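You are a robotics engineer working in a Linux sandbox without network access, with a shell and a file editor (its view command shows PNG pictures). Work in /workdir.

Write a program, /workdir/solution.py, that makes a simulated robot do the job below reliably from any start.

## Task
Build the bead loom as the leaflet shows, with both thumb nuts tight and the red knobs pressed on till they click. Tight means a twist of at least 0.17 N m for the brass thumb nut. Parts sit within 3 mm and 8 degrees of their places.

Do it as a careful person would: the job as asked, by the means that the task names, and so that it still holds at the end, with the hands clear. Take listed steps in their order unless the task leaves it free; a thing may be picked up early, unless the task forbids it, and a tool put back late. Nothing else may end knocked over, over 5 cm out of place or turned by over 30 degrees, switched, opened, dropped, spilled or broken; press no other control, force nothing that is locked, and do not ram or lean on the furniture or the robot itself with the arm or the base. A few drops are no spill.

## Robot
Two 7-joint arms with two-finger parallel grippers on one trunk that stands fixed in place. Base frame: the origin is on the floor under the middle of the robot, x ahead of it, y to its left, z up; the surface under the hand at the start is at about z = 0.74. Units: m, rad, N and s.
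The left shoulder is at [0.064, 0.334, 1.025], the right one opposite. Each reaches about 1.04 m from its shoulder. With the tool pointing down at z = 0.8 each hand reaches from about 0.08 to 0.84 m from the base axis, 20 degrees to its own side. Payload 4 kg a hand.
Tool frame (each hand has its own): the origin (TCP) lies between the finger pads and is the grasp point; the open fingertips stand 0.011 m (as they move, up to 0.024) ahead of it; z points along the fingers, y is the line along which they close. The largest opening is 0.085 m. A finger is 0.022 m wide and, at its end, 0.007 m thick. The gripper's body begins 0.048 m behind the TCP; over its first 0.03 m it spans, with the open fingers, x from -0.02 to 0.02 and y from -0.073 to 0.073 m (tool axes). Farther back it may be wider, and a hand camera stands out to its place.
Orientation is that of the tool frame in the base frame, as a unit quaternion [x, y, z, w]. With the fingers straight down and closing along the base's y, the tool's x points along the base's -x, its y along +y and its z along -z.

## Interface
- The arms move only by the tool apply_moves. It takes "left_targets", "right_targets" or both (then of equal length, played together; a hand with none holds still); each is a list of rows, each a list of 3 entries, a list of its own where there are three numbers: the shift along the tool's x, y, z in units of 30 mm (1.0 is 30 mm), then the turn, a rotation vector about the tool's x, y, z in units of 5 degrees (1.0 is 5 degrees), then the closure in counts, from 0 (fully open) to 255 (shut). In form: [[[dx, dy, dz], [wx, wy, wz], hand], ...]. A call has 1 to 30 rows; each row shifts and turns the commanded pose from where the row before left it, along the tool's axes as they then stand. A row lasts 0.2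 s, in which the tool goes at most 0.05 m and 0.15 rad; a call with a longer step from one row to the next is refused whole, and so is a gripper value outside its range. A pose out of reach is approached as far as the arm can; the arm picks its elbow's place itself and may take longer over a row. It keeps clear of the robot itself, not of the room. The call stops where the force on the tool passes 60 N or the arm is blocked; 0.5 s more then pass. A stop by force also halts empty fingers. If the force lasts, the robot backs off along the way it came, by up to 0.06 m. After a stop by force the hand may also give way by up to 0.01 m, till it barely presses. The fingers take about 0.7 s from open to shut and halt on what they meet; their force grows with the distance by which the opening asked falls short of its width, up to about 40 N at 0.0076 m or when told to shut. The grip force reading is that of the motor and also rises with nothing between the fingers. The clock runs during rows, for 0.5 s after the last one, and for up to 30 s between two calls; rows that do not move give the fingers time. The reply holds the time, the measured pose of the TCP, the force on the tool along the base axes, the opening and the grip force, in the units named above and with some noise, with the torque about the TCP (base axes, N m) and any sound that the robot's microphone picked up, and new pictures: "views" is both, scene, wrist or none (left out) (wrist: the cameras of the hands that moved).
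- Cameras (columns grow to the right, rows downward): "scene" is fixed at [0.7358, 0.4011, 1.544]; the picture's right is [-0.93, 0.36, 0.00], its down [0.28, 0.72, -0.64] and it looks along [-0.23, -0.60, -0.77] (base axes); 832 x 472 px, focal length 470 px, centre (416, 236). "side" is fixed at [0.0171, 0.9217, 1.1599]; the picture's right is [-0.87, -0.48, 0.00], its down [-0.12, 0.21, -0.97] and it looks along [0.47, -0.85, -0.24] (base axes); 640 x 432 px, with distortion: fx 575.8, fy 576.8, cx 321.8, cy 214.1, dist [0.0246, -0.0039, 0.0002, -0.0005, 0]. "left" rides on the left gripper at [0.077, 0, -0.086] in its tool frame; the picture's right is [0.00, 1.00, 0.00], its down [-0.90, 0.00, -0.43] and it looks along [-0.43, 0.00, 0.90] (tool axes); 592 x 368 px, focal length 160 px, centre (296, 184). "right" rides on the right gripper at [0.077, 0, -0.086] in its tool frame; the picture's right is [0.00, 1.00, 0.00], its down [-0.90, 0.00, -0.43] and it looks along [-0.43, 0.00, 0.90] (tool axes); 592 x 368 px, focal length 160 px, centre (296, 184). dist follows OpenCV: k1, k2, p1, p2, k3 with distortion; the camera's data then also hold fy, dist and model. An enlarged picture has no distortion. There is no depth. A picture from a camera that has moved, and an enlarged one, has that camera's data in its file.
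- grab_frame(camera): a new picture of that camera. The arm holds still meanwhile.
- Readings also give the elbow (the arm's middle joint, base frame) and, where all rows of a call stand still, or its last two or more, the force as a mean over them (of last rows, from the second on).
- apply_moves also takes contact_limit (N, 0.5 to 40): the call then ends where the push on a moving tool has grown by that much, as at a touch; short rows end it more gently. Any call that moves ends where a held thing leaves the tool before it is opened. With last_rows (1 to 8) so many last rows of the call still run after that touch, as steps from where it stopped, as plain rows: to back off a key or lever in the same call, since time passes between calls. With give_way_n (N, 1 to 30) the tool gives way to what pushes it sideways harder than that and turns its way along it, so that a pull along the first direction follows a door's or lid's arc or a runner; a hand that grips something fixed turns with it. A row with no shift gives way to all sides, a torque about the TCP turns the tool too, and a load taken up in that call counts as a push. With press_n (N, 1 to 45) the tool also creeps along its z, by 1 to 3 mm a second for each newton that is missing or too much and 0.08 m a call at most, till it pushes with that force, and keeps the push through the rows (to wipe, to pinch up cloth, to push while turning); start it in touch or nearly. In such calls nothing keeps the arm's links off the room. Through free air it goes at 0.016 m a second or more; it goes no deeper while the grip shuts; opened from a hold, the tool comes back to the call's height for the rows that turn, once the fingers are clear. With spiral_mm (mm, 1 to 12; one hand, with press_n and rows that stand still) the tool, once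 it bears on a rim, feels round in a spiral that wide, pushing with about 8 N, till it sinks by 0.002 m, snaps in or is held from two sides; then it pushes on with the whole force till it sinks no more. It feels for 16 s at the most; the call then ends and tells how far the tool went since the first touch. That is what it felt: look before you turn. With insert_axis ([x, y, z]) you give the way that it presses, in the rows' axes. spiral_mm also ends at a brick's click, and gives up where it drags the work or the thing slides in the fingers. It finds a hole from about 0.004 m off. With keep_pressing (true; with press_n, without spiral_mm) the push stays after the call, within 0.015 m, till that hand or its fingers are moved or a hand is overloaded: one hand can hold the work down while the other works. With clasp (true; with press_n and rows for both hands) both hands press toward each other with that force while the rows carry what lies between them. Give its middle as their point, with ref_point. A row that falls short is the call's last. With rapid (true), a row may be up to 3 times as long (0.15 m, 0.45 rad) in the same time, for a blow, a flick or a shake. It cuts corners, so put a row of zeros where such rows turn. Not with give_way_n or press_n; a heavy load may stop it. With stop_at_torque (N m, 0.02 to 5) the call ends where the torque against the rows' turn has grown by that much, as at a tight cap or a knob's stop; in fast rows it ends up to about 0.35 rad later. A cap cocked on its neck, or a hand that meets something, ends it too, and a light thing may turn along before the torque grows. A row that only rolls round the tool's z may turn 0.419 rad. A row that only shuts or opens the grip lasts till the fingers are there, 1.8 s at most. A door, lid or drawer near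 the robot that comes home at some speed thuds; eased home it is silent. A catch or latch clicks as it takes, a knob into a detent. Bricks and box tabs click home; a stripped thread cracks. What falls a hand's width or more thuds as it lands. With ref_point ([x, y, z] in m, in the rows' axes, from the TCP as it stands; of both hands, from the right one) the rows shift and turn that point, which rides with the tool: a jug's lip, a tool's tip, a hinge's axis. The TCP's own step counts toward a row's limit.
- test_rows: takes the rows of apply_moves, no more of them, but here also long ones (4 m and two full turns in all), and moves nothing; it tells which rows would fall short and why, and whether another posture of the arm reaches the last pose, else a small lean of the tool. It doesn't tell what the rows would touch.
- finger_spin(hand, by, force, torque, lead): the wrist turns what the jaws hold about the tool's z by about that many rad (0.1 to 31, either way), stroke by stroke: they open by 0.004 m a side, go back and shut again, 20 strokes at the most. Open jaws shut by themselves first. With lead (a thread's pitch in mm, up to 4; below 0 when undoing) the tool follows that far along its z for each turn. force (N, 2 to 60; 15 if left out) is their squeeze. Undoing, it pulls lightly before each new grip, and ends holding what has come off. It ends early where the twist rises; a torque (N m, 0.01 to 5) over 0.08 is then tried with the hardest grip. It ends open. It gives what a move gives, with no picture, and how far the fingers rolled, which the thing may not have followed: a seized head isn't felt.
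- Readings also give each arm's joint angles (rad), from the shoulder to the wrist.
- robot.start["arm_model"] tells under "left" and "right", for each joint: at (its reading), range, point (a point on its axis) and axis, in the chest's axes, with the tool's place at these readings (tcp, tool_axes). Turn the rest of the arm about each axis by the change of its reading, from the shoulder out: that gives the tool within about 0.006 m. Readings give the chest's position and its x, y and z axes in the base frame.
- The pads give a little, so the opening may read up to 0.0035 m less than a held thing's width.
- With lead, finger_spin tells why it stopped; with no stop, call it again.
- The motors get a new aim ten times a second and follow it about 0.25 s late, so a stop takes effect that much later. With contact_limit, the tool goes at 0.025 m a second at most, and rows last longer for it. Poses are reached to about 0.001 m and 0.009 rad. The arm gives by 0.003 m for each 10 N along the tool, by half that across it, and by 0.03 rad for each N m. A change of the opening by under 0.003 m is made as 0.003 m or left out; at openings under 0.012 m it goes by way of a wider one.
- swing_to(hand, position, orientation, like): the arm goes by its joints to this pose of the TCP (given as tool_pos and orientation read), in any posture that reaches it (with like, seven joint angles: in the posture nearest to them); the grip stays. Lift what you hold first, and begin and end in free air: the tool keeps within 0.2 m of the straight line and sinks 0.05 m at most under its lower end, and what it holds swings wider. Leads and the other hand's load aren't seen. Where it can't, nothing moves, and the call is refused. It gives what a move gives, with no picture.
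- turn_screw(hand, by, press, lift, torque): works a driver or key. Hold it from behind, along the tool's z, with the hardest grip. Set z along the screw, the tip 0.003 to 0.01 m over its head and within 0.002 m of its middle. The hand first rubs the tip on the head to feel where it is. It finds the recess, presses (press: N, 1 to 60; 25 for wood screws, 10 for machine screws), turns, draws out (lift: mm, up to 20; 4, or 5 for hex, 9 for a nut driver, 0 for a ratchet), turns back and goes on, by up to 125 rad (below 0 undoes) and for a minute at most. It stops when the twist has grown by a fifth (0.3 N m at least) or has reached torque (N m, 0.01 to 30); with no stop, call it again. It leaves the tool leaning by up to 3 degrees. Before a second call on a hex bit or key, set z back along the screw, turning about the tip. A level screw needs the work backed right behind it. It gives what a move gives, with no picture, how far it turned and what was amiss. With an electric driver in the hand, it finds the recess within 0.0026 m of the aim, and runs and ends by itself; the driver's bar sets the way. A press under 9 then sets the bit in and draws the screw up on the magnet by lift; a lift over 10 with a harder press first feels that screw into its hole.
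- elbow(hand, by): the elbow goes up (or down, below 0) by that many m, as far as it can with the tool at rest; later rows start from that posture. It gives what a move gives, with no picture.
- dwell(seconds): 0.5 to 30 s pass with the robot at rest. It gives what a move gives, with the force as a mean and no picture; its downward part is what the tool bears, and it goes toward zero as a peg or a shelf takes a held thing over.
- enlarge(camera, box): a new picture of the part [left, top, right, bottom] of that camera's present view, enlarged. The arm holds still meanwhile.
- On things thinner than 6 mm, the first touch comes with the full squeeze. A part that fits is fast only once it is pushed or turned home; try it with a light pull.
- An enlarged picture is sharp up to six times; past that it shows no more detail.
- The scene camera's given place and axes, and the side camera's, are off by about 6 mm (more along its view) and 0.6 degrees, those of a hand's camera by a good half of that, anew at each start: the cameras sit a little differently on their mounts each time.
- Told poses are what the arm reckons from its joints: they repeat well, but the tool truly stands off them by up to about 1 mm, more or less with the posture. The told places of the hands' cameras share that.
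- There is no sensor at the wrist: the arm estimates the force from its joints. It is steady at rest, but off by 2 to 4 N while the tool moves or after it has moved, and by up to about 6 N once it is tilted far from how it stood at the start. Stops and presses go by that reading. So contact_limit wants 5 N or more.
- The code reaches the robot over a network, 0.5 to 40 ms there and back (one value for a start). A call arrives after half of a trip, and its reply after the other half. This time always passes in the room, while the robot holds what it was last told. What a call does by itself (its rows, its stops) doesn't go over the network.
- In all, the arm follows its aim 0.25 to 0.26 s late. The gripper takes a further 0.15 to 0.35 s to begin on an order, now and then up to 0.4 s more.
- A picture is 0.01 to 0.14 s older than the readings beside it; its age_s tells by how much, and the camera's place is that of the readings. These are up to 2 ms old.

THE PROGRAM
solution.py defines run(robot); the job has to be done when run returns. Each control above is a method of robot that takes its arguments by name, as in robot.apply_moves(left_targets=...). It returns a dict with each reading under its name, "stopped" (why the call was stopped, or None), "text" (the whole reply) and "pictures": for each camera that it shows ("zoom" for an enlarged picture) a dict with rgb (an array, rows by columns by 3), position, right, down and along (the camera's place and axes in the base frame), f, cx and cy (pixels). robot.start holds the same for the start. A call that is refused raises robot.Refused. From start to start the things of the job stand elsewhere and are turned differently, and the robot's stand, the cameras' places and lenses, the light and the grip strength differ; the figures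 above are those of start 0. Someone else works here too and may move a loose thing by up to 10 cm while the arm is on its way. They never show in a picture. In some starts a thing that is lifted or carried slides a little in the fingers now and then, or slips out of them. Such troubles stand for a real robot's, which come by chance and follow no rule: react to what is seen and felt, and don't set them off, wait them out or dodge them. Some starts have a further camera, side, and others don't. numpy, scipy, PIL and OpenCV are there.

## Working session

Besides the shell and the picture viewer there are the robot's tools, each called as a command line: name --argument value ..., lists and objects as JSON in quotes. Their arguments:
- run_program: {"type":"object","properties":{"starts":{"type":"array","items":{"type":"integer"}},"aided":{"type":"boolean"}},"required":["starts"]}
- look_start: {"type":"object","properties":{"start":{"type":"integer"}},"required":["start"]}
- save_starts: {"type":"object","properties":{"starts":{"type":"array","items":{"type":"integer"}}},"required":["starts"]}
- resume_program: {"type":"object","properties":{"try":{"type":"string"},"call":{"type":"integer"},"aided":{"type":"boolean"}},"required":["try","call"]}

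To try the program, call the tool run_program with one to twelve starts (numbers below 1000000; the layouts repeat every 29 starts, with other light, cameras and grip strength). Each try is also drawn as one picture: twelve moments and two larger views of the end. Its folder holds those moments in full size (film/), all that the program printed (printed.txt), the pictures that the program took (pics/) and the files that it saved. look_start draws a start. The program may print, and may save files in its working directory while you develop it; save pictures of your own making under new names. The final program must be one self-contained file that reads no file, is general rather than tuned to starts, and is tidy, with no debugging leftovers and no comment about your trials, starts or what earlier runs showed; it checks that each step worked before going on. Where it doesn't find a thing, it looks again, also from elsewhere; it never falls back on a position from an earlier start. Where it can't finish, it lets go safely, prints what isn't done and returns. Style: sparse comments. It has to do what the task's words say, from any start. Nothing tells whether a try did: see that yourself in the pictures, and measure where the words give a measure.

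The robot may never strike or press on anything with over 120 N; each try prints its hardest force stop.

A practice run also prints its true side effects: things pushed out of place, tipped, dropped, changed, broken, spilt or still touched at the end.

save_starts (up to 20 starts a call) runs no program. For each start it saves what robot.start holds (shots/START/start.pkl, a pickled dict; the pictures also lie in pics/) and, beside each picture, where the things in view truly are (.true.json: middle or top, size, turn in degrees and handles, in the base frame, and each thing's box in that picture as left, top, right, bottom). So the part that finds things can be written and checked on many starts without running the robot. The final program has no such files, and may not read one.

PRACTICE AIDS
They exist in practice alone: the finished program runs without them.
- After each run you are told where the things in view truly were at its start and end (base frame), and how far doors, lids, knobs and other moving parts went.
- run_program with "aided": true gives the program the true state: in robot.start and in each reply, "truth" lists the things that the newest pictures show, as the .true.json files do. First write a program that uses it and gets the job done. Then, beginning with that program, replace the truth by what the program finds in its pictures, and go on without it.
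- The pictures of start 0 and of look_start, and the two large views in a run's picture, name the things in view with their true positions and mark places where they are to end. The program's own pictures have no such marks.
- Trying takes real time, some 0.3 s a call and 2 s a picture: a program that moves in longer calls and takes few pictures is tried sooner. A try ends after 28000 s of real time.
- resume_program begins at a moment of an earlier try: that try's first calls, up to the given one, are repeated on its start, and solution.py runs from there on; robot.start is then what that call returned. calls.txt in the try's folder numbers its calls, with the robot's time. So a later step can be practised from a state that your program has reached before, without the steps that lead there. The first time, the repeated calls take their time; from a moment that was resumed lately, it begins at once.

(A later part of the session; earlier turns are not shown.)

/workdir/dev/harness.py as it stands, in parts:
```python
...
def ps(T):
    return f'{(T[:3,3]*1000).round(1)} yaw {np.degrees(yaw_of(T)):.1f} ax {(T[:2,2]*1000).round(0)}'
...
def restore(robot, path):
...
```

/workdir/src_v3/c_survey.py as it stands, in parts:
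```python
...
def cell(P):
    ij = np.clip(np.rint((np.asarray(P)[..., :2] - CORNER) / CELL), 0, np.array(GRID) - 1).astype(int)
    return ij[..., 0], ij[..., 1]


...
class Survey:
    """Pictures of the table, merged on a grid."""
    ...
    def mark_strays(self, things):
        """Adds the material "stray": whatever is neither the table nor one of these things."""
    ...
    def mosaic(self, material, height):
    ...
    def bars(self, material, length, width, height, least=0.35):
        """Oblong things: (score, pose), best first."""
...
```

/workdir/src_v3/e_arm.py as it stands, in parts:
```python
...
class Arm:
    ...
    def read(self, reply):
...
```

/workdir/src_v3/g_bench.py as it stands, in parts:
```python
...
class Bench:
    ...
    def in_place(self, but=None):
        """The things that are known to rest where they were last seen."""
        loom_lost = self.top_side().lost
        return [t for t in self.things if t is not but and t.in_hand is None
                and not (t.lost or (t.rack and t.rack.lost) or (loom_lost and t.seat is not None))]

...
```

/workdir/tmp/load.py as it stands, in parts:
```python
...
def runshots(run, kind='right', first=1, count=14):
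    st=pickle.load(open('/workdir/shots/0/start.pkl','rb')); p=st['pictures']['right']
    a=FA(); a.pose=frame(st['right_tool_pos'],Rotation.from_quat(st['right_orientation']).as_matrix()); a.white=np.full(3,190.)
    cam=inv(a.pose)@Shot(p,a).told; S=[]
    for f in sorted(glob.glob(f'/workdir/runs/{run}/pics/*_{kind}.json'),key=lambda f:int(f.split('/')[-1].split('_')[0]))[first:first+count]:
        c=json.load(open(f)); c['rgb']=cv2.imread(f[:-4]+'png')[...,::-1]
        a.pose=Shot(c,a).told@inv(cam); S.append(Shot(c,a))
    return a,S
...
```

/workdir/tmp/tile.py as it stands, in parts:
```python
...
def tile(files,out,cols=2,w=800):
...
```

```bash
cd /workdir; awk -F'[][]' '$2>=253' runs/030_start21/log.txt | grep -v "  miss\|settle" | cut -c1-230 | head -150
```

```text
[253]   -> roller[ 542. -230.  803.]
[253] step roller 1
[253]  put_on roller 1
[253]   fetch roller
[253]    pick right roller[494.  87. 811.] (2.229,0.7854,0,0,0.014,0.025)
[255]     inspect rack[551.  79. 750.] 10
[256]      fit rack #44 share 1.00 n 147 [551.1  78.9 739.6] yaw -7.6 ax [-0.  0.] d [ 0.25 -0.41 -0.19] [0. 0. 5.]
[258]     inspect roller[494.  87. 811.] 3 0.35
[259]      fit roller #45 share 0.85 n 234 [493.4  86.4 748.9] yaw -7.6 ax [-0.  0.] d [-0.02 -0.04  0.25] [ 0. -0.  0.]
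[263]     in_hand [-0.4 -0.  88. ] yaw 52.3 ax [2. 0.] w 0.0236
[263]   placing [109.  -5.   1.] yaw 0.0 ax [0. 0.]
[263]    -> [109.  -5.   1.] yaw -95.0 ax [0. 0.]
[263]   line_up [109.  -5.   1.] yaw -95.0 ax [0. 0.]
[264]      > apply_moves {} ['heard: thud', 'stopped in row 12 (right hand): the held thing left the tool; the commanded pose is now the measured one'] t 414.7 [0.3843, -0.1317, 0.9825] F [1.6, -0.6, -0.4] T [0.12, 0.38, 0.02] w 0
[264]    !!! Slipped the roller slipped out of the fingers
[264] take_in the roller slipped out of the 
[264] get_clear roller
[265]    > apply_moves {} ['heard: thud'] t 415.4 [0.3843, -0.1319, 0.9826] F [2.0, -0.3, -0.9] T [0.13, 0.45, -0.04] w 0.0
[265] find roller[ 384. -132.  957.] 0
[265]  look_around .. 0.17
[273]  identify  roller[ 384. -132.  957.]
[273]   leads  roller[ 384. -132.  957.]
[273]     -> (0.01484,roller[ 186. -184.  752.][ 0.34 -0.94  0.  ])
[273]     -> (0.202,roller[ 395. -127.  766.][ 0.89 -0.45  0.  ])
[273]     -> (0.04751,roller[ 191. -172.  750.][-0.02  1.   -0.  ])
[273]     -> (0.3675,roller[ 372. -160.  750.][ 0.89 -0.44  0.07])
[273]     -> (0.01843,roller[148.  69. 752.][-1.    0.04  0.  ])
[273]     -> (0,roller[494.  87. 811.])
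[273]     -> (0,roller[ 574. -352.  811.])
[273]     -> (0.1082,roller[ 354. -113.  806.])
[273]   look_around .. 0.11
[281]    -> (0.2645,roller[ 379. -163.  750.][ 0.89 -0.44  0.07])
[281]   look_around .. 0.11
[289]    -> (0.201,roller[ 393. -133.  766.][ 0.9  -0.44  0.  ])
[289]   -> False
[289]  scan 0
[318]  identify  roller[ 384. -132.  957.]
[318]   leads  roller[ 384. -132.  957.]
[318]     -> (0.8301,roller[541. -46. 754.][ 0.89  0.46 -0.  ])
[318]     -> (0.8249,roller[541. -46. 754.][ 0.89  0.46 -0.  ])
[318]     -> (0.4305,roller[ 623. -897.  752.][ 0.11 -0.99  0.  ])
[318]     -> (0.3875,roller[ 614. -788.  755.][-0.89  0.19  0.42])
[318]     -> (0.3804,roller[ 705. -672.  752.][-0.02 -1.   -0.  ])
[318]     -> (0.2665,roller[499.  78. 810.])
[318]     -> (0.2859,roller[ 565. -364.  811.])
[318]     -> (0.1922,roller[ 368. -114.  806.])
[318]   look_around .. 0.11
[326]    -> (0.4443,roller[519. -58. 752.][-0.89 -0.45 -0.  ])
[326]   right_way_round  roller[519. -58. 752.][-0.89 -0.45 -0.  ] 
[326]    -> roller[519. -58. 752.][-0.89 -0.45 -0.  ]
[326]   -> True
[326] step roller 1
[326]  put_on roller 1
[326]   fetch roller
[326]    ferry roller[519. -58. 752.][-0.89 -0.45 -0.  ] 
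[326]     pick right roller[519. -58. 752.][-0.89 -0.45 -0.  ] (9.858,0.4686,0.6,0,0.007,0.005)
[328]      inspect roller[519. -58. 752.][-0.89 -0.45 -0.  ] 10
[329]       fit roller #50 share 0.67 n 400 [574.8 -29.2 752.1] yaw 26.9 ax [-892. -451.] d [ 0.   -0.14  0.47] [0. 0. 0.]
[331]      inspect roller[519. -57. 752.][-0.89 -0.45 -0.  ] 3 0.35
[332]       fit roller #51 share 0.66 n 388 [574.7 -28.8 752.2] yaw 27.1 ax [-892. -451.] d [-0.12  0.31  0.78] [8. 0. 0.]
[336]      in_hand [48.2  0.  54.5] yaw -179.9 ax [-824.   -0.] w 0.0236
[336]     set_down right [467.4  24.7 751.9] yaw 113.3 ax [-919. -395.]
[338]      let_go right
[341]     find roller[410.   0. 752.][-0.92 -0.4  -0.  ]
[341]      look_around .. 0.17
[349]      identify  roller[410.   0. 752.][-0.92 -0.4  -0.  ]
[349]       leads  roller[410.   0. 752.][-0.92 -0.4  -0.  ]
[349]         -> (0.6327,roller[433.  11. 752.][ 0.92  0.4  -0.  ])
[349]         -> (0.6347,roller[433.  11. 752.][ 0.92  0.4  -0.  ])
[349]         -> (0.01392,roller[251. 205. 752.][-0.91 -0.42  0.  ])
[349]         -> (0.04841,roller[274. 207. 751.][ 1.   -0.06  0.  ])
[349]         -> (0.4673,roller[411.   2. 752.][-0.92 -0.4   0.  ])
[349]         -> (0.07651,roller[489.  81. 811.])
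[349]         -> (0,roller[ 574. -352.  811.])
[349]         -> (0.1682,roller[ 366. -116.  803.])
[349]       look_around .. 0.11
[357]        -> (0.4421,roller[433.  12. 751.][ 0.92  0.4  -0.  ])
[357]       right_way_round  roller[433.  12. 751.][ 0.92  0.4  -0.  ] 
[357]        -> roller[433.  12. 751.][ 0.92  0.4  -0.  ]
[357]       -> True
[357]     -> True
[357]    ferry roller[433.  12. 751.][ 0.92  0.4  -0.  ] 
[357]     pick right roller[433.  12. 751.][ 0.92  0.4  -0.  ] (2.245,0.4072,-1.11e-16,0,0.014,0.025)
[359]      inspect roller[433.  12. 751.][ 0.92  0.4  -0.  ] 10
[360]       fit roller #54 share 0.83 n 402 [374.6 -13.7 751.4] yaw -156.7 ax [919. 394.] d [ 0.14  0.08 -0.13] [ 2. -0.  0.]
[362]      inspect roller[432.  11. 751.][ 0.92  0.39 -0.  ] 3 0.35
[363]       fit roller #55 share 0.82 n 383 [375.9 -12.9 751.9] yaw -157.0 ax [918. 396.] d [-0.5  -0.37  0.31] [-3.  0.  0.]
[368]      in_hand [-64.8  -0.   15.1] yaw -81.1 ax [1000.    0.] w 0.0232
[368]     set_down right [330.2  -1.8 751.9] yaw -106.9 ax [ 957. -291.]
[370]      let_go right
[373]     find roller[390. -20. 752.][ 0.96 -0.29 -0.  ]
[373]      look_around .. 0.17
[381]      identify  roller[390. -20. 752.][ 0.96 -0.29 -0.  ]
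[381]       leads  roller[390. -20. 752.][ 0.96 -0.29 -0.  ]
[381]         -> (0.6734,roller[389. -19. 752.][ 0.96 -0.29  0.  ])
[381]         -> (0.6551,roller[389. -19. 751.][ 0.96 -0.29 -0.  ])
[381]         -> (0.07506,roller[330. 208. 754.][-1. -0. -0.])
[381]         -> (0.4913,roller[366. -12. 752.][-0.96  0.29 -0.  ])
[381]         -> (0.03803,roller[274. 208. 751.][ 1.   -0.01 -0.  ])
[381]         -> (0,roller[494.  87. 811.])
[381]         -> (0,roller[ 574. -352.  811.])
[381]         -> (0.1709,roller[ 366. -116.  805.])
[381]       look_around .. 0.11
[389]        -> (0.5811,roller[389. -18. 751.][ 0.96 -0.29  0.  ])
[389]       right_way_round  roller[389. -18. 751.][ 0.96 -0.29  0.  ] 
[389]        -> roller[389. -18. 751.][ 0.96 -0.29  0.  ]
[389]       -> True
[389]     -> True
[389]    pick right roller[389. -18. 751.][ 0.96 -0.29  0.  ] (7.149,2.846,0.85,0,0.014,0.025)
[391]     inspect roller[389. -18. 751.][ 0.96 -0.29  0.  ] 10
[392]      fit roller #58 share 0.75 n 421 [330.1  -0.9 751.3] yaw 163.2 ax [ 957. -289.] d [0.   0.55 0.14] [ 7.  0. -0.]
[394]     inspect roller[390. -19. 751.][ 0.96 -0.29 -0.  ] 3 0.35
[395]      fit roller #59 share 0.78 n 370 [329.7  -0.9 751.5] yaw 163.2 ax [ 956. -292.] d [-0.21 -0.08 -0.2 ] [ 2.  0. -0.]
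[399]     in_hand [39.1 -0.  67.5] yaw 180.0 ax [-658.    0.] w 0.0236
[399]   placing [109.  -5.   1.] yaw 0.0 ax [0. 0.]
[399]    -> [109.  -5.   1.] yaw 145.0 ax [0. 0.]
[399]   line_up [109.  -5.   1.] yaw 145.0 ax [0. 0.]
[400]      > apply_moves {} ['heard: thud', 'stopped in row 21 (right hand): the held thing left the tool; the commanded pose is now the measured one'] t 718.5 [0.3336, -0.0566, 0.9715] F [2.8, -5.0, 0.0] T [0.55, 0.23, -0.15] w 0
[400]    !!! Slipped the roller slipped out of the fingers
[400] take_in the roller slipped out of the 
[400] get_clear roller
[401] find roller[339. -70. 957.] 0.03
[401]  look_around .. 0.17
[409]  identify  roller[339. -70. 957.]
[409]   leads  roller[339. -70. 957.]
[409]     -> (0.5445,roller[291.  12. 753.][-0.49  0.87 -0.  ])
[409]     -> (0.5527,roller[291.  12. 753.][-0.49  0.87 -0.  ])
[409]     -> (0.401,roller[302.  -9. 753.][ 0.49 -0.87  0.  ])
[409]     -> (0.009192,roller[298. 207. 754.][-1.   -0.01 -0.  ])
[409]     -> (0.0682,roller[192. -96. 753.][0.04 1.   0.  ])
[409]     -> (0,roller[494.  87. 811.])
[409]     -> (0,roller[ 574. -352.  811.])
[409]     -> (0.1822,roller[ 365. -116.  804.])
[409]   look_around .. 0.11
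[417]    -> (0.59,roller[291.  11. 752.][-0.49  0.87  0.  ])
[417]   right_way_round  roller[291.  11. 752.][-0.49  0.87  0.  ] 
[417]    -> roller[291.  11. 752.][-0.49  0.87  0.  ]
[417]   -> True
[417] step roller 1
[417]  put_on roller 1
[417]   fetch roller
[417]    pick right roller[291.  11. 752.][-0.49  0.87  0.  ] (7.12,5.221,0.85,0,0.014,0.025)
[419]     inspect roller[291.  11. 752.][-0.49  0.87  0.  ] 10
[420]      fit roller #62 share 0.77 n 421 [320.8 -42.  752.5] yaw 119.2 ax [-487.  874.] d [-0.05 -0.31  0.1 ] [ 1.  0. -0.]
[422]     inspect roller[290.  13. 753.][-0.49  0.87  0.  ] 3 0.35
[423]      fit roller #63 share 0.83 n 366 [320.9 -42.  752.7] yaw 119.2 ax [-487.  874.] d [-0.22 -0.02 -0.53] [-2.  0.  0.]
[427]     in_hand [38.9  0.  67.7] yaw 179.9 ax [-657.    0.] w 0.0236
[427]   placing [109.  -5.   1.] yaw 0.0 ax [0. 0.]
[427]    -> [109.  -5.   1.] yaw 145.0 ax [0. 0.]
[427]   line_up [109.  -5.   1.] yaw 145.0 ax [0. 0.]
```

```bash
cd /workdir && awk -F'[][]' '$2>=427' runs/030_start21/log.txt | grep -v "  miss\|settle" | cut -c1-200 | head -120; grep -n "fit bolted" runs/030_start21/log.txt | cut -c1-150 | tail -9; ls runs/030_start21/*around*
```

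```text
[427]     in_hand [38.9  0.  67.7] yaw 179.9 ax [-657.    0.] w 0.0236
[427]   placing [109.  -5.   1.] yaw 0.0 ax [0. 0.]
[427]    -> [109.  -5.   1.] yaw 145.0 ax [0. 0.]
[427]   line_up [109.  -5.   1.] yaw 145.0 ax [0. 0.]
[428]    measure_held
[429]     fit roller #64 share 0.90 n 237 [338.6 -70.6 894.7] yaw -67.3 ax [-3. -2.] d [-0.33  0.01 -0.01] [ 2.  0. -0.]
[429]     in_hand [39.6  0.  67.1] yaw 179.9 ax [-657.   -2.] w 0.0236
[429]    measure_loom 0.109
[430]     fit bolted #65 share 0.25 n 170 [ 448.  -180.7  739.9] yaw 150.3 ax [-0.  0.] d [ 0.    0.12 -0.01] [0. 0. 1.]
[430]     !!! Lost the bolted side is not where it was
[430] take_in the bolted side is not where i
[430] get_clear roller
[431] find bolted[ 446. -176.  746.] 0.03
[431]  look_around .. 0.17
[439]  identify  bolted[ 446. -176.  746.]
[439]   leads  bolted[ 446. -176.  746.]
[439]     -> (0.8184,bolted[ 448. -182.  746.])
[439]     -> (0.2246,bolted[ 395. -154.  746.])
[439]     -> (0.1632,bolted[ 500. -209.  745.])
[439]   look_around .. 0.15
[447]    -> (0.8616,bolted[ 448. -182.  745.])
[447]   right_way_round  bolted[ 448. -182.  745.] 
[447]    -> bolted[ 448. -182.  745.]
[447]   -> True
[447] step roller 1
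[447]  put_on roller 1
[447]   placing [109.  -5.   1.] yaw 0.0 ax [0. 0.]
[447]    -> [109.  -5.   1.] yaw 150.0 ax [0. 0.]
[447]   line_up [109.  -5.   1.] yaw 150.0 ax [0. 0.]
[448]    measure_held
[449]     fit roller #68 share 0.89 n 234 [330.  -87.3 895.4] yaw -57.8 ax [-2.  2.] d [-0.01  0.06  0.09] [-1.  0.  0.]
[449]     in_hand [39.5  0.1 67. ] yaw 179.9 ax [-657.   -2.] w 0.0236
[449]    measure_loom 0.109
[450]     fit bolted #69 share 0.99 n 168 [ 447.9 -180.9  739.9] yaw 152.5 ax [-0. -0.] d [-0.07 -0.03  0.  ] [-0.  0.  1.]
[452]    sight roller [109.  -5.   1.] yaw 150.0 ax [0. 0.]
[453]     fit x #70 share 1.00 n 41 [ 353.4 -126.3  739.9] yaw 152.5 ax [ 0. -0.] d [-0.15  0.03 -0.  ] [-0. -0.  0.]
[453]     -> [ 353.4 -126.3  740.9] yaw -57.5 ax [ 0. -0.]
[454]    measure_held
[455]     fit roller #71 share 0.93 n 234 [ 353.4 -127.5  777.5] yaw -57.9 ax [-1.  0.] d [-0.61  0.19  0.13] [0. 0. 0.]
[455]     in_hand [39.   0.3 67.3] yaw 179.9 ax [-658.   -2.] w 0.0236
[459]    -> [ 353.4 -126.3  740.9] yaw -57.5 ax [ 0. -0.]
[459]   slide_home [ 353.4 -126.3  740.9] yaw -57.5 ax [ 0. -0.]
[462]    -> True
[462]   let_go right
[465]   -> roller[ 354. -126.  803.]
[465] step plain 0
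[465]  put_on plain 0
[465]   review
[465]    hover_across [ 447.9 -180.9  739.9] yaw 152.5 ax [0. 0.] 0.2 0.077
[467]    measure_loom 0
[469]     fit bolted #72 share 0.98 n 165 [ 447.9 -182.   739.8] yaw 152.5 ax [-0.  0.] d [ 0.3   0.23 -0.05] [0. 0. 1.]
[469]    find comb[ 507. -229.  791.]
[469]     look_around .. 0.17
[477]     identify  comb[ 507. -229.  791.]
[477]      leads  comb[ 507. -229.  791.]
[477]        -> (0.05467,comb[513.  26. 746.][-0.48  0.88  0.  ])
[477]        -> (0.02523,comb[533.  21. 747.][-0.36  0.93  0.  ])
[477]        -> (0.1856,comb[ 341. -463.  747.][-0.9   0.45 -0.  ])
[477]        -> (0.01105,comb[ 362. -474.  747.][-0.91  0.4  -0.  ])
[477]        -> (0.1536,comb[ 339. -460.  747.][-0.87  0.49 -0.  ])
[477]        -> (0,comb[551.  79. 799.])
[477]        -> (0.07384,comb[ 635. -348.  799.])
[477]        -> (0.09896,comb[ 499. -234.  791.])
[477]      -> False
[477]     scan 0
[506]     identify  comb[ 507. -229.  791.]
[506]      leads  comb[ 507. -229.  791.]
[506]        -> (0.3627,comb[ 641. -796.  746.][ 1.    0.06 -0.  ])
[506]        -> (0.3547,comb[ 631. -687.  746.][ 1.   -0.01 -0.  ])
[506]        -> (0.2133,comb[ 691. -653.  748.][0.02 1.   0.  ])
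[506]        -> (0.1605,comb[552.  84. 798.])
[506]        -> (0.1932,comb[ 633. -344.  799.])
[506]        -> (0.2579,comb[ 510. -225.  791.])
[506]      look_around .. 0.11
[514]       -> (0.08029,comb[ 510. -216.  790.])
[514]      look_around .. 0.11
[522]       -> (0.1522,comb[ 641. -699.  746.][ 1.    0.02 -0.  ])
[522]      -> False
[522]     !!! Trouble the comb was not found
[522] take_in the comb was not found
[522] get_clear comb
[523] find comb[ 507. -229.  791.] 0
[523]  look_around .. 0.17
[531]  identify  comb[ 507. -229.  791.]
[531]   leads  comb[ 507. -229.  791.]
[531]     -> (0.06394,comb[513.  28. 747.][-0.47  0.88  0.  ])
[531]     -> (0.05172,comb[517.  19. 747.][-0.51  0.86  0.  ])
[531]     -> (0.1571,comb[ 341. -461.  747.][-0.86  0.51 -0.  ])
[531]     -> (0.007049,comb[ 362. -473.  747.][-0.92  0.38 -0.  ])
[531]     -> (0.1235,comb[ 343. -453.  747.][-0.76  0.65 -0.  ])
[531]     -> (0,comb[551.  79. 799.])
[531]     -> (0.06931,comb[ 635. -348.  799.])
[531]     -> (0.1035,comb[ 509. -228.  792.])
[531]   -> False
[531]  scan 0
[560]  identify  comb[ 507. -229.  791.]
[560]   leads  comb[ 507. -229.  791.]
[560]     -> (0.3479,comb[ 641. -796.  746.][ 1.    0.08 -0.  ])
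[560]     -> (0.2231,comb[ 643. -690.  747.][0.99 0.17 0.  ])
[560]     -> (0.2292,comb[ 694. -652.  747.][-0.06  1.   -0.  ])
[560]     -> (0.145,comb[553.  84. 799.])
[560]     -> (0.1931,comb[ 634. -345.  799.])
[560]     -> (0.216,comb[ 511. -226.  791.])
[560]   look_around .. 0.11
[568]    -> (0.08776,comb[ 500. -234.  791.])
[568]   look_around .. 0.11
[576]    -> (0.1411,comb[ 640. -802.  744.][ 1. -0. -0.])
[576]   -> False
[576]  !!! Trouble the comb was not found
[576] Traceback (most recent call last):
21:[52]    fit bolted #8 share 0.99 n 372 [ 447.2 -177.6  744.1] yaw 149.3 ax [-4.  3.] d [ 0.04 -0.07  0.1 ] [1. 5. 0.]
96:[97]     fit bolted #17 share 1.00 n 373 [ 445.7 -177.9  739.8] yaw 148.8 ax [ 0. -0.] d [-0.19  0.32 -0.04] [-0.  0. -0.]
128:[135]     fit bolted #23 share 1.00 n 324 [ 446.4 -177.8  739.8] yaw 148.8 ax [-0.  0.] d [ 0.29  0.3  -0.04] [-0.  0. -0.]
160:[170]     fit bolted #29 share 0.99 n 181 [ 447.3 -178.   739.9] yaw 148.5 ax [0. 0.] d [-0.16 -0.27 -0.03] [ 0.  0. -5.]
192:[208]     fit bolted #35 share 1.00 n 204 [ 446.9 -177.1  739.8] yaw 148.4 ax [-0. -0.] d [ 0.05  0.19 -0.05] [-0. -0. -1.]
224:[240]     fit bolted #41 share 0.99 n 143 [ 446.5 -176.2  739.9] yaw 148.0 ax [-0. -0.] d [ 0.06  0.27 -0.02] [-0.  0.  2.]
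401:[430]     fit bolted #65 share 0.25 n 170 [ 448.  -180.7  739.9] yaw 150.3 ax [-0.  0.] d [ 0.    0.12 -0.01] [0. 0. 1.]
426:[450]     fit bolted #69 share 0.99 n 168 [ 447.9 -180.9  739.9] yaw 152.5 ax [-0. -0.] d [-0.07 -0.03  0.  ] [-0.  0.  1.]
445:[469]     fit bolted #72 share 0.98 n 165 [ 447.9 -182.   739.8] yaw 152.5 ax [-0.  0.] d [ 0.3   0.23 -0.05] [0. 0. 1.]
runs/030_start21/dbg_012_around_c75.jpg
runs/030_start21/dbg_013_around_c83.jpg
runs/030_start21/dbg_046_around_c273.jpg
runs/030_start21/dbg_047_around_c281.jpg
runs/030_start21/dbg_048_around_c289.jpg
runs/030_start21/dbg_049_around_c326.jpg
runs/030_start21/dbg_052_around_c349.jpg
runs/030_start21/dbg_053_around_c357.jpg
runs/030_start21/dbg_056_around_c381.jpg
runs/030_start21/dbg_057_around_c389.jpg
runs/030_start21/dbg_060_around_c409.jpg
runs/030_start21/dbg_061_around_c417.jpg
runs/030_start21/dbg_066_around_c439.jpg
runs/030_start21/dbg_067_around_c447.jpg
runs/030_start21/dbg_073_around_c477.jpg
runs/030_start21/dbg_074_around_c514.jpg
runs/030_start21/dbg_075_around_c522.jpg
runs/030_start21/dbg_076_around_c531.jpg
runs/030_start21/dbg_077_around_c568.jpg
runs/030_start21/dbg_078_around_c576.jpg
```

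View /workdir/runs/030_start21/film.png

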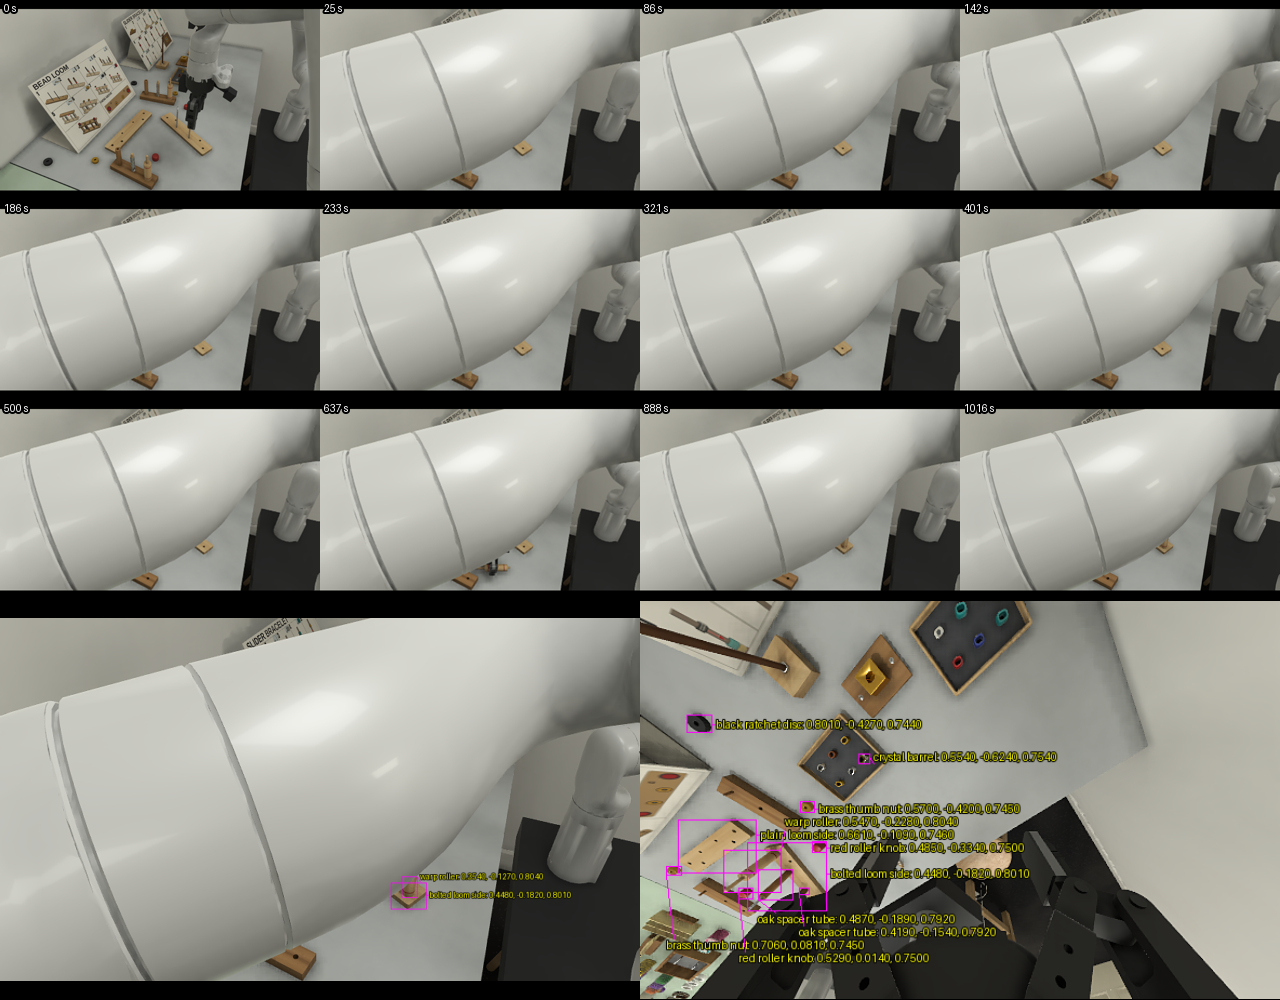

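```bash
cd /workdir && cat tmp/tile.py | head -20; python3 tmp/tile.py tmp/a.png 1 1184 runs/030_start21/dbg_046_around_c273.jpg runs/030_start21/dbg_073_around_c477.jpg
```

```text
import sys, numpy as np, cv2
from PIL import Image
def tile(files,out,cols=2,w=800):
    ims=[]
    for f in files:
        im=np.array(Image.open(f).convert('RGB')) if isinstance(f,str) else f
        h=int(im.shape[0]*w/im.shape[1]); im=cv2.resize(im,(w,h),interpolation=cv2.INTER_AREA if w<im.shape[1] else cv2.INTER_CUBIC)
        if isinstance(f,str): cv2.putText(im,f.split('/')[-1][:-4],(5,18),0,0.55,(255,0,255),2)
        ims.append(im)
    H=max(i.shape[0] for i in ims)
    ims=[np.pad(i,((0,H-i.shape[0]),(0,0),(0,0))) for i in ims]
    while len(ims)%cols: ims.append(ims[0]*0)
    Image.fromarray(np.vstack([np.hstack(ims[j:j+cols]) for j in range(0,len(ims),cols)])).save(out)
if __name__=='__main__':
    tile(sys.argv[4:],sys.argv[1],int(sys.argv[2]),int(sys.argv[3]))
```

View /workdir/tmp/a.png

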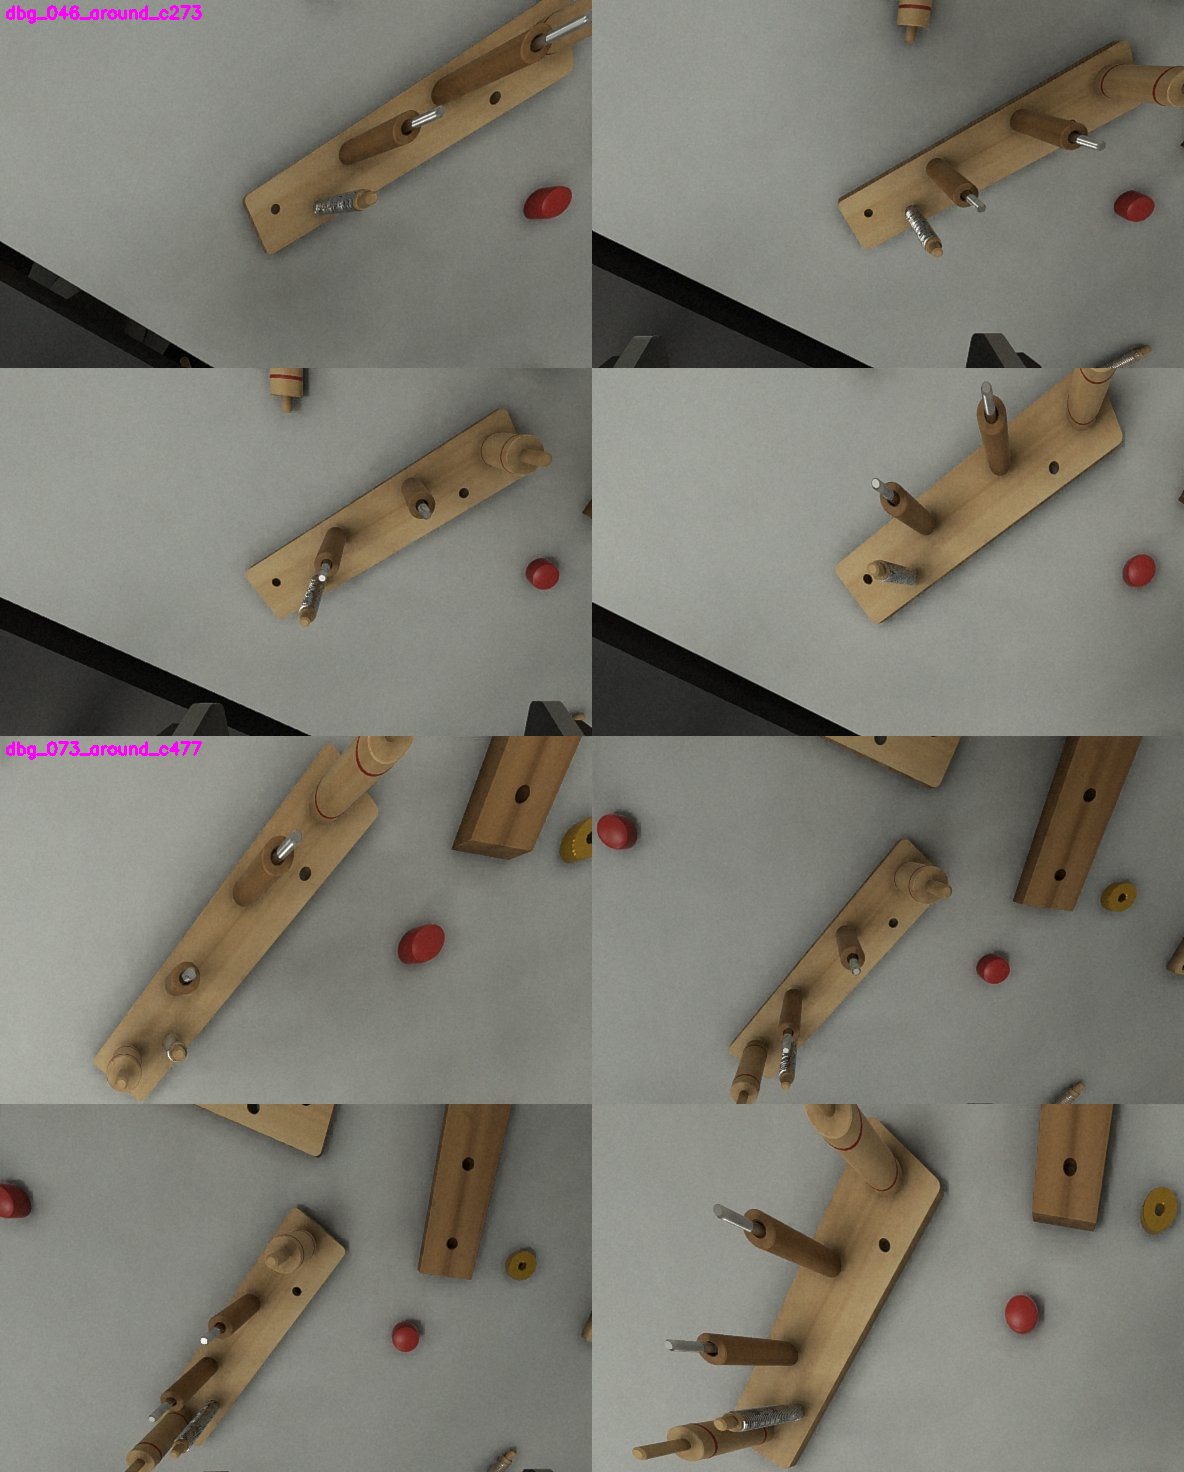

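```bash
cd /workdir && cat tmp/st.py; ls runs/030_start21/pics | grep right.png | wc -l; ls runs/030_start21/state_*; cat > tmp/t1.py <<'E'
exec(open('tmp/st.py').read())
r='030_start21'
b0=restore(None,f'runs/{r}/state_*_prepare.pkl')
b=restore(None,f'runs/{r}/state_0522_take_in.pkl')
ims=[]
for bb,first in ((b0,1),(b,29)):
    a,S=runshots(r,first=first); a.mount=b.right.mount; a.white=b.right.white
    sv=Survey(S); sv.mark_strays(bb.in_place())
    m=sv.mosaic('stray',0.014); ims.append(np.dstack([(m[::-1,::-1]*255).astype(np.uint8)]*3))
ims+= [S[3].rgb.astype(np.uint8),S[4].rgb.astype(np.uint8)]
tile(ims,'tmp/a.png',2,780)
E
python3 tmp/t1.py
```

```text
exec(open('/workdir/tmp/load.py').read())
import gzip
_h=open('/workdir/dev/harness.py').read()
_N=[0]
exec(_h[_h.index('def restore'):_h.index('for _n, _f in list')])
exec(_h[_h.index('def ps'):_h.index('class _Rob')])
57
runs/030_start21/state_0055_prepare.pkl
runs/030_start21/state_0065_fetch.pkl
runs/030_start21/state_0066_take_in.pkl
runs/030_start21/state_0093_fetch.pkl
runs/030_start21/state_0121_put_on.pkl
runs/030_start21/state_0121_step.pkl
runs/030_start21/state_0131_fetch.pkl
runs/030_start21/state_0156_put_on.pkl
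runs/030_start21/state_0156_step.pkl
runs/030_start21/state_0167_fetch.pkl
runs/030_start21/state_0192_put_on.pkl
runs/030_start21/state_0192_step.pkl
runs/030_start21/state_0205_fetch.pkl
runs/030_start21/state_0227_put_on.pkl
runs/030_start21/state_0227_step.pkl
runs/030_start21/state_0237_fetch.pkl
runs/030_start21/state_0253_put_on.pkl
runs/030_start21/state_0253_step.pkl
runs/030_start21/state_0263_fetch.pkl
runs/030_start21/state_0264_take_in.pkl
runs/030_start21/state_0399_fetch.pkl
runs/030_start21/state_0400_take_in.pkl
runs/030_start21/state_0427_fetch.pkl
runs/030_start21/state_0430_take_in.pkl
runs/030_start21/state_0465_put_on.pkl
runs/030_start21/state_0465_step.pkl
runs/030_start21/state_0522_take_in.pkl
```

View /workdir/tmp/a.png

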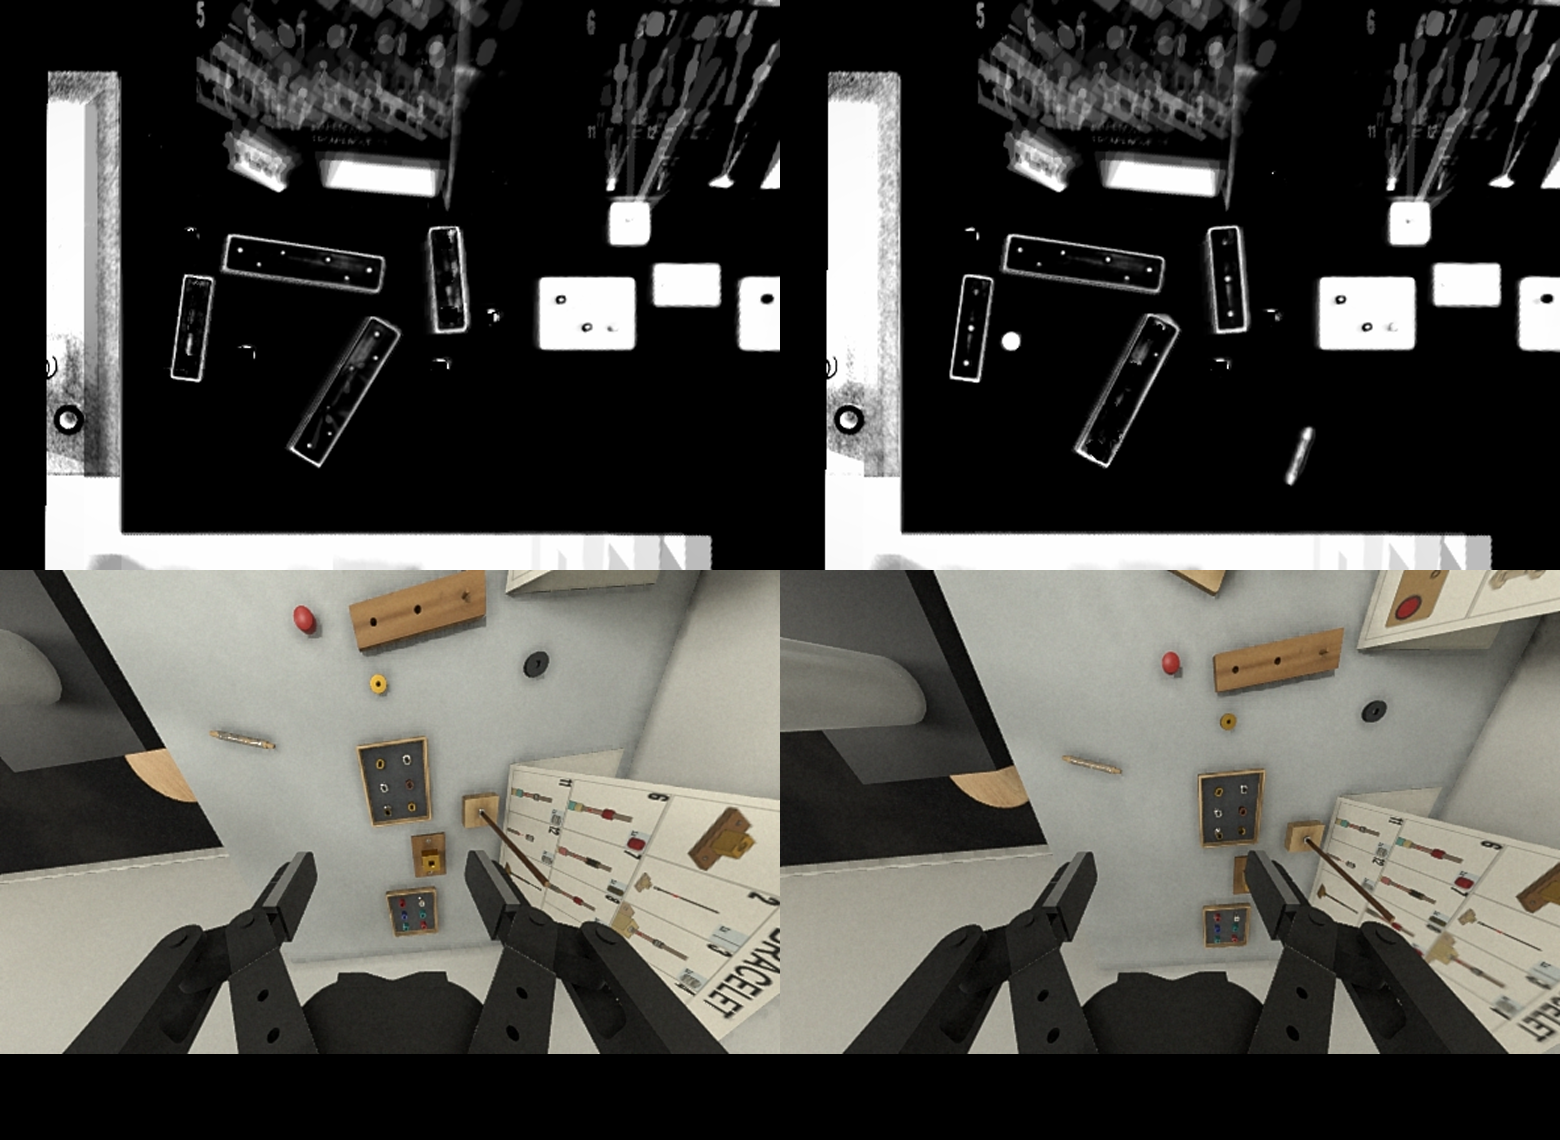

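```bash
cd /workdir && awk -F'[][]' '($2>=285 && $2<=321) || ($2>=640 && $2<=672)' runs/030_start19/log.txt | grep -v "  miss\|settle\|     -> (" | cut -c1-620 | head -90
```

```text
[288]       right_way_round  roller[469. -62. 752.][ 0.91 -0.41  0.  ] 
[288]        -> roller[469. -62. 752.][ 0.91 -0.41  0.  ]
[288]       -> True
[288]     -> True
[288]    pick right roller[469. -62. 752.][ 0.91 -0.41  0.  ] (10.38,2.724,0.85,0,0.014,0.005)
[290]     inspect roller[469. -62. 752.][ 0.91 -0.41  0.  ] 10
[291]      fit roller #50 share 0.77 n 364 [413.  -36.1 752. ] yaw -23.7 ax [ 914. -405.] d [-0.21  0.15 -0.18] [0. 0. 0.]
[293]     inspect roller[470. -61. 752.][ 0.91 -0.41  0.  ] 3 0.35
[294]      fit roller #51 share 0.85 n 344 [413.  -36.1 752.5] yaw -24.0 ax [ 914. -406.] d [-0.43  0.02  0.2 ] [-2.  0. -0.]
[302]     in_hand [39.7 -0.  67.4] yaw 179.9 ax [-658.    0.] w 0.0235
[302]   placing [109.  -5.   1.] yaw 0.0 ax [0. 0.]
[302]    -> [109.  -5.   1.] yaw 155.0 ax [0. 0.]
[302]   line_up [109.  -5.   1.] yaw 155.0 ax [0. 0.]
[304]      > apply_moves {} ['right hand out of reach, approached as far as the arm can: row 18 (row 18: joint 6 at its end (1 is at the shoulder); short by 0.004 m and 0.07 rad)'] t 546.7 [0.5674, -0.1549, 0.9579] F [-2.0, -1.8, -3.5] T [0.51, 0.0, -0.23] w 0.0235
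[304]    !!! Trouble the arm fell short of a pose
[304] take_in the arm fell short of a pose
[304] get_clear roller
[305] step roller 1
[305]  put_on roller 1
[305]   placing [109.  -5.   1.] yaw 0.0 ax [0. 0.]
[305]    -> [109.  -5.   1.] yaw 155.0 ax [0. 0.]
[305]   line_up [109.  -5.   1.] yaw 155.0 ax [0. 0.]
[306]    measure_held
[307]     fit roller #52 share 0.81 n 224 [ 641.7 -209.6  894.8] yaw 143.8 ax [-229.  -62.] d [ 1.7  -0.03 -0.24] [ 1. -1.  5.]
[307]     in_hand [37.5 -0.3 69.4] yaw 179.5 ax [-658.   -1.] w 0.0235
[307]    measure_loom 0.109
[308]     fit bolted #53 share 0.98 n 138 [ 484.2 -162.4  740. ] yaw -11.8 ax [ 0. -0.] d [-0.08  0.23  0.05] [ 0.  0. -0.]
[310]    sight roller [109.  -5.   1.] yaw 155.0 ax [0. 0.]
[311]     fit x #54 share 1.00 n 41 [ 589.7 -189.4  739.9] yaw -11.8 ax [-0.  0.] d [0.03 0.12 0.  ] [-0. -0.  0.]
[311]     -> [ 589.7 -189.4  740.9] yaw 143.2 ax [-0.  0.]
[312]    measure_held
[313]     fit roller #55 share 0.88 n 224 [ 589.6 -189.3  776.9] yaw 143.1 ax [-2.  6.] d [ 0.36 -0.09 -0.18] [-1.  0.  0.]
[313]     in_hand [37.2 -0.3 69.9] yaw 179.5 ax [-658.    0.] w 0.0235
[315]    -> [ 589.7 -189.4  740.9] yaw 143.2 ax [-0.  0.]
[315]   slide_home [ 589.7 -189.4  740.9] yaw 143.2 ax [-0.  0.]
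[318]    -> True
[318]   let_go right
[321]   -> roller[ 590. -190.  803.]
[321] step plain 0
[321]  put_on plain 0
[321]   review
[321]    hover_across [ 484.2 -162.4  739.9] yaw -11.8 ax [0. 0.] 0.2 0.077
[643]      identify  nut[ 450. -320.  752.][-0.78  0.62 -0.  ]
[643]       leads  nut[ 450. -320.  752.][-0.78  0.62 -0.  ]
[643]       look_around .. 0.11
[651]       right_way_round  nut[ 449. -319.  752.][-0.78  0.63  0.  ] 
[651]        -> nut[ 449. -319.  752.][-0.78  0.63  0.  ]
[651]       -> True
[651]     -> True
[651]    ferry nut[ 449. -319.  752.][-0.78  0.63  0.  ]  -1.571
[651]     pick right nut[ 449. -319.  752.][-0.78  0.63  0.  ] (7.093,5.604,0.85,0,0.014,0.015)
[653]      inspect nut[ 449. -319.  752.][-0.78  0.63  0.  ] 10
[654]       fit nut #105 share 0.63 n 95 [ 454.8 -324.5  752.4] yaw 141.7 ax [-782.  623.] d [-0.01 -0.01  0.14] [14. -0. -0.]
[656]      inspect nut[ 451. -321.  752.][-0.78  0.62  0.  ] 3 0.35
[657]       fit nut #106 share 0.57 n 95 [ 455.3 -324.   752.4] yaw 141.5 ax [-780.  626.] d [-0.05 -0.48  0.13] [ 2.  0. -0.]
[659]         > apply_moves {} ['right hand out of reach, approached as far as the arm can: row 1 (row 1: joint 6, 7 at its end (1 is at the shoulder); short by 0.005 m and 0.0 rad)'] t 1115.2 [0.4401, -0.3101, 0.7677] F [-0.4, -1.7, -0.8] T [-0.14, -0.09, 0.23] w 0.0389
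[659]       !!! Trouble the arm fell short of a pose
[659] take_in the arm fell short of a pose
[659] get_clear nut
[660] step nut 1
[660]  put_on nut 1
[660]   fetch nut
[660]    ferry nut[ 451. -321.  752.][-0.78  0.63  0.  ]  -1.571
[660]     pick right nut[ 451. -321.  752.][-0.78  0.63  0.  ] (7.092,5.607,0.85,0,0.014,0.015)
[663]      inspect nut[ 451. -321.  752.][-0.78  0.63  0.  ] 10
[664]       fit nut #107 share 0.66 n 95 [ 454.8 -324.3  752.4] yaw 141.5 ax [-780.  626.] d [-0.    0.01 -0.33] [-1. -0.  0.]
[666]      inspect nut[ 451. -321.  752.][-0.78  0.63  0.  ] 3 0.35
[667]       fit nut #108 share 0.56 n 95 [ 455.2 -324.1  752.4] yaw 141.4 ax [-778.  628.] d [-0.02 -0.25  0.02] [ 2.  0. -0.]
[669]         > apply_moves {} ['right hand out of reach, approached as far as the arm can: row 1 (row 1: joint 6, 7 at its end (1 is at the shoulder); short by 0.006 m and 0.0 rad)'] t 1136.0 [0.4408, -0.3105, 0.7679] F [-0.9, 1.5, -1.3] T [-0.39, 0.06, -0.13] w 0.0392
[669]       !!! Trouble the arm fell short of a pose
[669] take_in the arm fell short of a pose
[669] get_clear nut
[670] step nut 1
[670]  put_on nut 1
[670]   fetch nut
[670]    ferry nut[ 451. -321.  752.][-0.78  0.63  0.  ]  -1.571
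[670]     pick right nut[ 451. -321.  752.][-0.78  0.63  0.  ] (7.093,5.604,0.85,0,0.014,0.015)
```

```bash
cd /workdir && cat > tmp/t1.py <<'E'
exec(open('tmp/st.py').read())
r='030_start21'
b=restore(None,f'runs/{r}/state_0522_take_in.pkl')
a,S=runshots(r,first=29); a.mount=b.right.mount; a.white=b.right.white
sv=Survey(S); sv.mark_strays(b.in_place())
for s,p in sv.bars('stray',0.08,0.014,0.014,0.15): print(round(s,2),ps(p),b.scenery[cell(p[:2,3])], cv2.dilate(b.scenery,np.ones((5,5),np.uint8))[cell(p[:2,3])])
m=pickle.load(open('shots/0/start.pkl','rb'))['arm_model']['right']
for k,v in m.items(): print(k,np.array(v).tolist())
print({k:v for k,v in vars(b.right).items() if k in('upper','fore','hand_length','shoulder','reach')})
E
python3 tmp/t1.py; cat tmp/hm.py; python3 tmp/hm.py 030_start21 030_start19 030_start17 030_start4
```

```text
0.71 [802.5 -37.5 740. ] yaw 64.5 ax [0. 0.] 0.06109619 0.07067871
0.66 [ 625. -790.  740.] yaw 0.0 ax [0. 0.] 0.0 0.0
0.64 [ 625. -700.  740.] yaw 0.0 ax [0. 0.] 0.009140015 0.009140015
0.63 [ 730.  -627.5  740. ] yaw 0.0 ax [0. 0.] 0.022140503 0.034240723
0.62 [ 700.  -647.5  740. ] yaw 90.2 ax [0. 0.] 0.022140503 0.028289795
0.62 [ 347.5 -470.   740. ] yaw 161.1 ax [0. 0.] 0.0 0.0
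0.61 [ 792.5 -900.   740. ] yaw 90.2 ax [0. 0.] 0.0 0.0
0.6 [ 730. -675.  740.] yaw 0.0 ax [0. 0.] 0.0 0.0
at [0.24504, 0.34627, 0.88802, 1.55753, -0.27227, 1.36729, -2.47208]
range [[-3.05433, 3.05433], [-2.19911, 2.19911], [-3.05433, 3.05433], [0.03491, 2.53073], [-3.05433, 3.05433], [-2.04204, 2.04204], [-3.05433, 3.05433]]
point [[0.06, -0.33, -0.1284], [0.0613, -0.3352, 0.0], [0.1321, -0.3241, 0.1979], [0.2049, -0.3017, 0.3941], [0.3686, -0.4233, 0.3504], [0.4501, -0.4875, 0.329], [0.4503, -0.4874, 0.1615]]
axis [[0.0, 0.0, 1.0], [-0.2427, 0.9701, 0.0], [-0.3293, -0.0824, -0.9406], [0.5548, 0.7892, -0.2633], [-0.7683, 0.6074, 0.2018], [0.6202, 0.7844, 0.0001], [-0.0003, 0.0001, 1.0]]
slides [False, False, False, False, False, False, False]
tcp [0.4503, -0.4874, 0.0195]
tool_axes [[-1.0, -0.0005, -0.0003], [-0.0005, 1.0, -0.0001], [0.0003, -0.0001, -1.0]]
{'shoulder': array([ 0.06 , -0.33 ,  1.025]), 'upper': np.float64(0.42082407250536424), 'fore': np.float64(0.3144145352874132), 'reach': np.float64(0.7192386077927775), 'hand_length': np.float64(0.30950058158265226)}
exec(open('tmp/st.py').read())
ims=[]
for r in sys.argv[1:]:
    b=restore(None,f'runs/{r}/state_*_prepare.pkl' if 'state' not in r else 'runs/'+r)
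    h=b.heights(); im=cv2.applyColorMap((np.sqrt(h/.27)*255).clip(0,255).astype(np.uint8),cv2.COLORMAP_JET)[...,::-1].copy(); im[h==0]=200; im[(h==0)&b.bare]=255
    ims.append(im[40:320,::-1][::-1])
    print(r,[(t.kind,(t.middle[:2]*1000).round().astype(int).tolist()) for t in b.things if t.kind in COLOURS])
tile(ims,'tmp/a.png',min(2,len(ims)),900)
030_start21 [('nut', [706, 81]), ('nut', [569, -420]), ('disc', [864, 150]), ('disc', [801, -427]), ('knob', [507, -11]), ('knob', [485, -335])]
030_start19 [('nut', [608, 161]), ('nut', [388, -252]), ('disc', [833, -441]), ('disc', [596, 102]), ('knob', [662, -287]), ('knob', [547, -289])]
030_start17 [('nut', [528, -74]), ('nut', [469, -267]), ('disc', [780, -502]), ('disc', [813, 90]), ('knob', [577, 148]), ('knob', [468, -399])]
030_start4 [('nut', [611, -286]), ('nut', [746, -19]), ('disc', [910, -477]), ('disc', [600, 96]), ('knob', [766, -398]), ('knob', [878, 106])]
```

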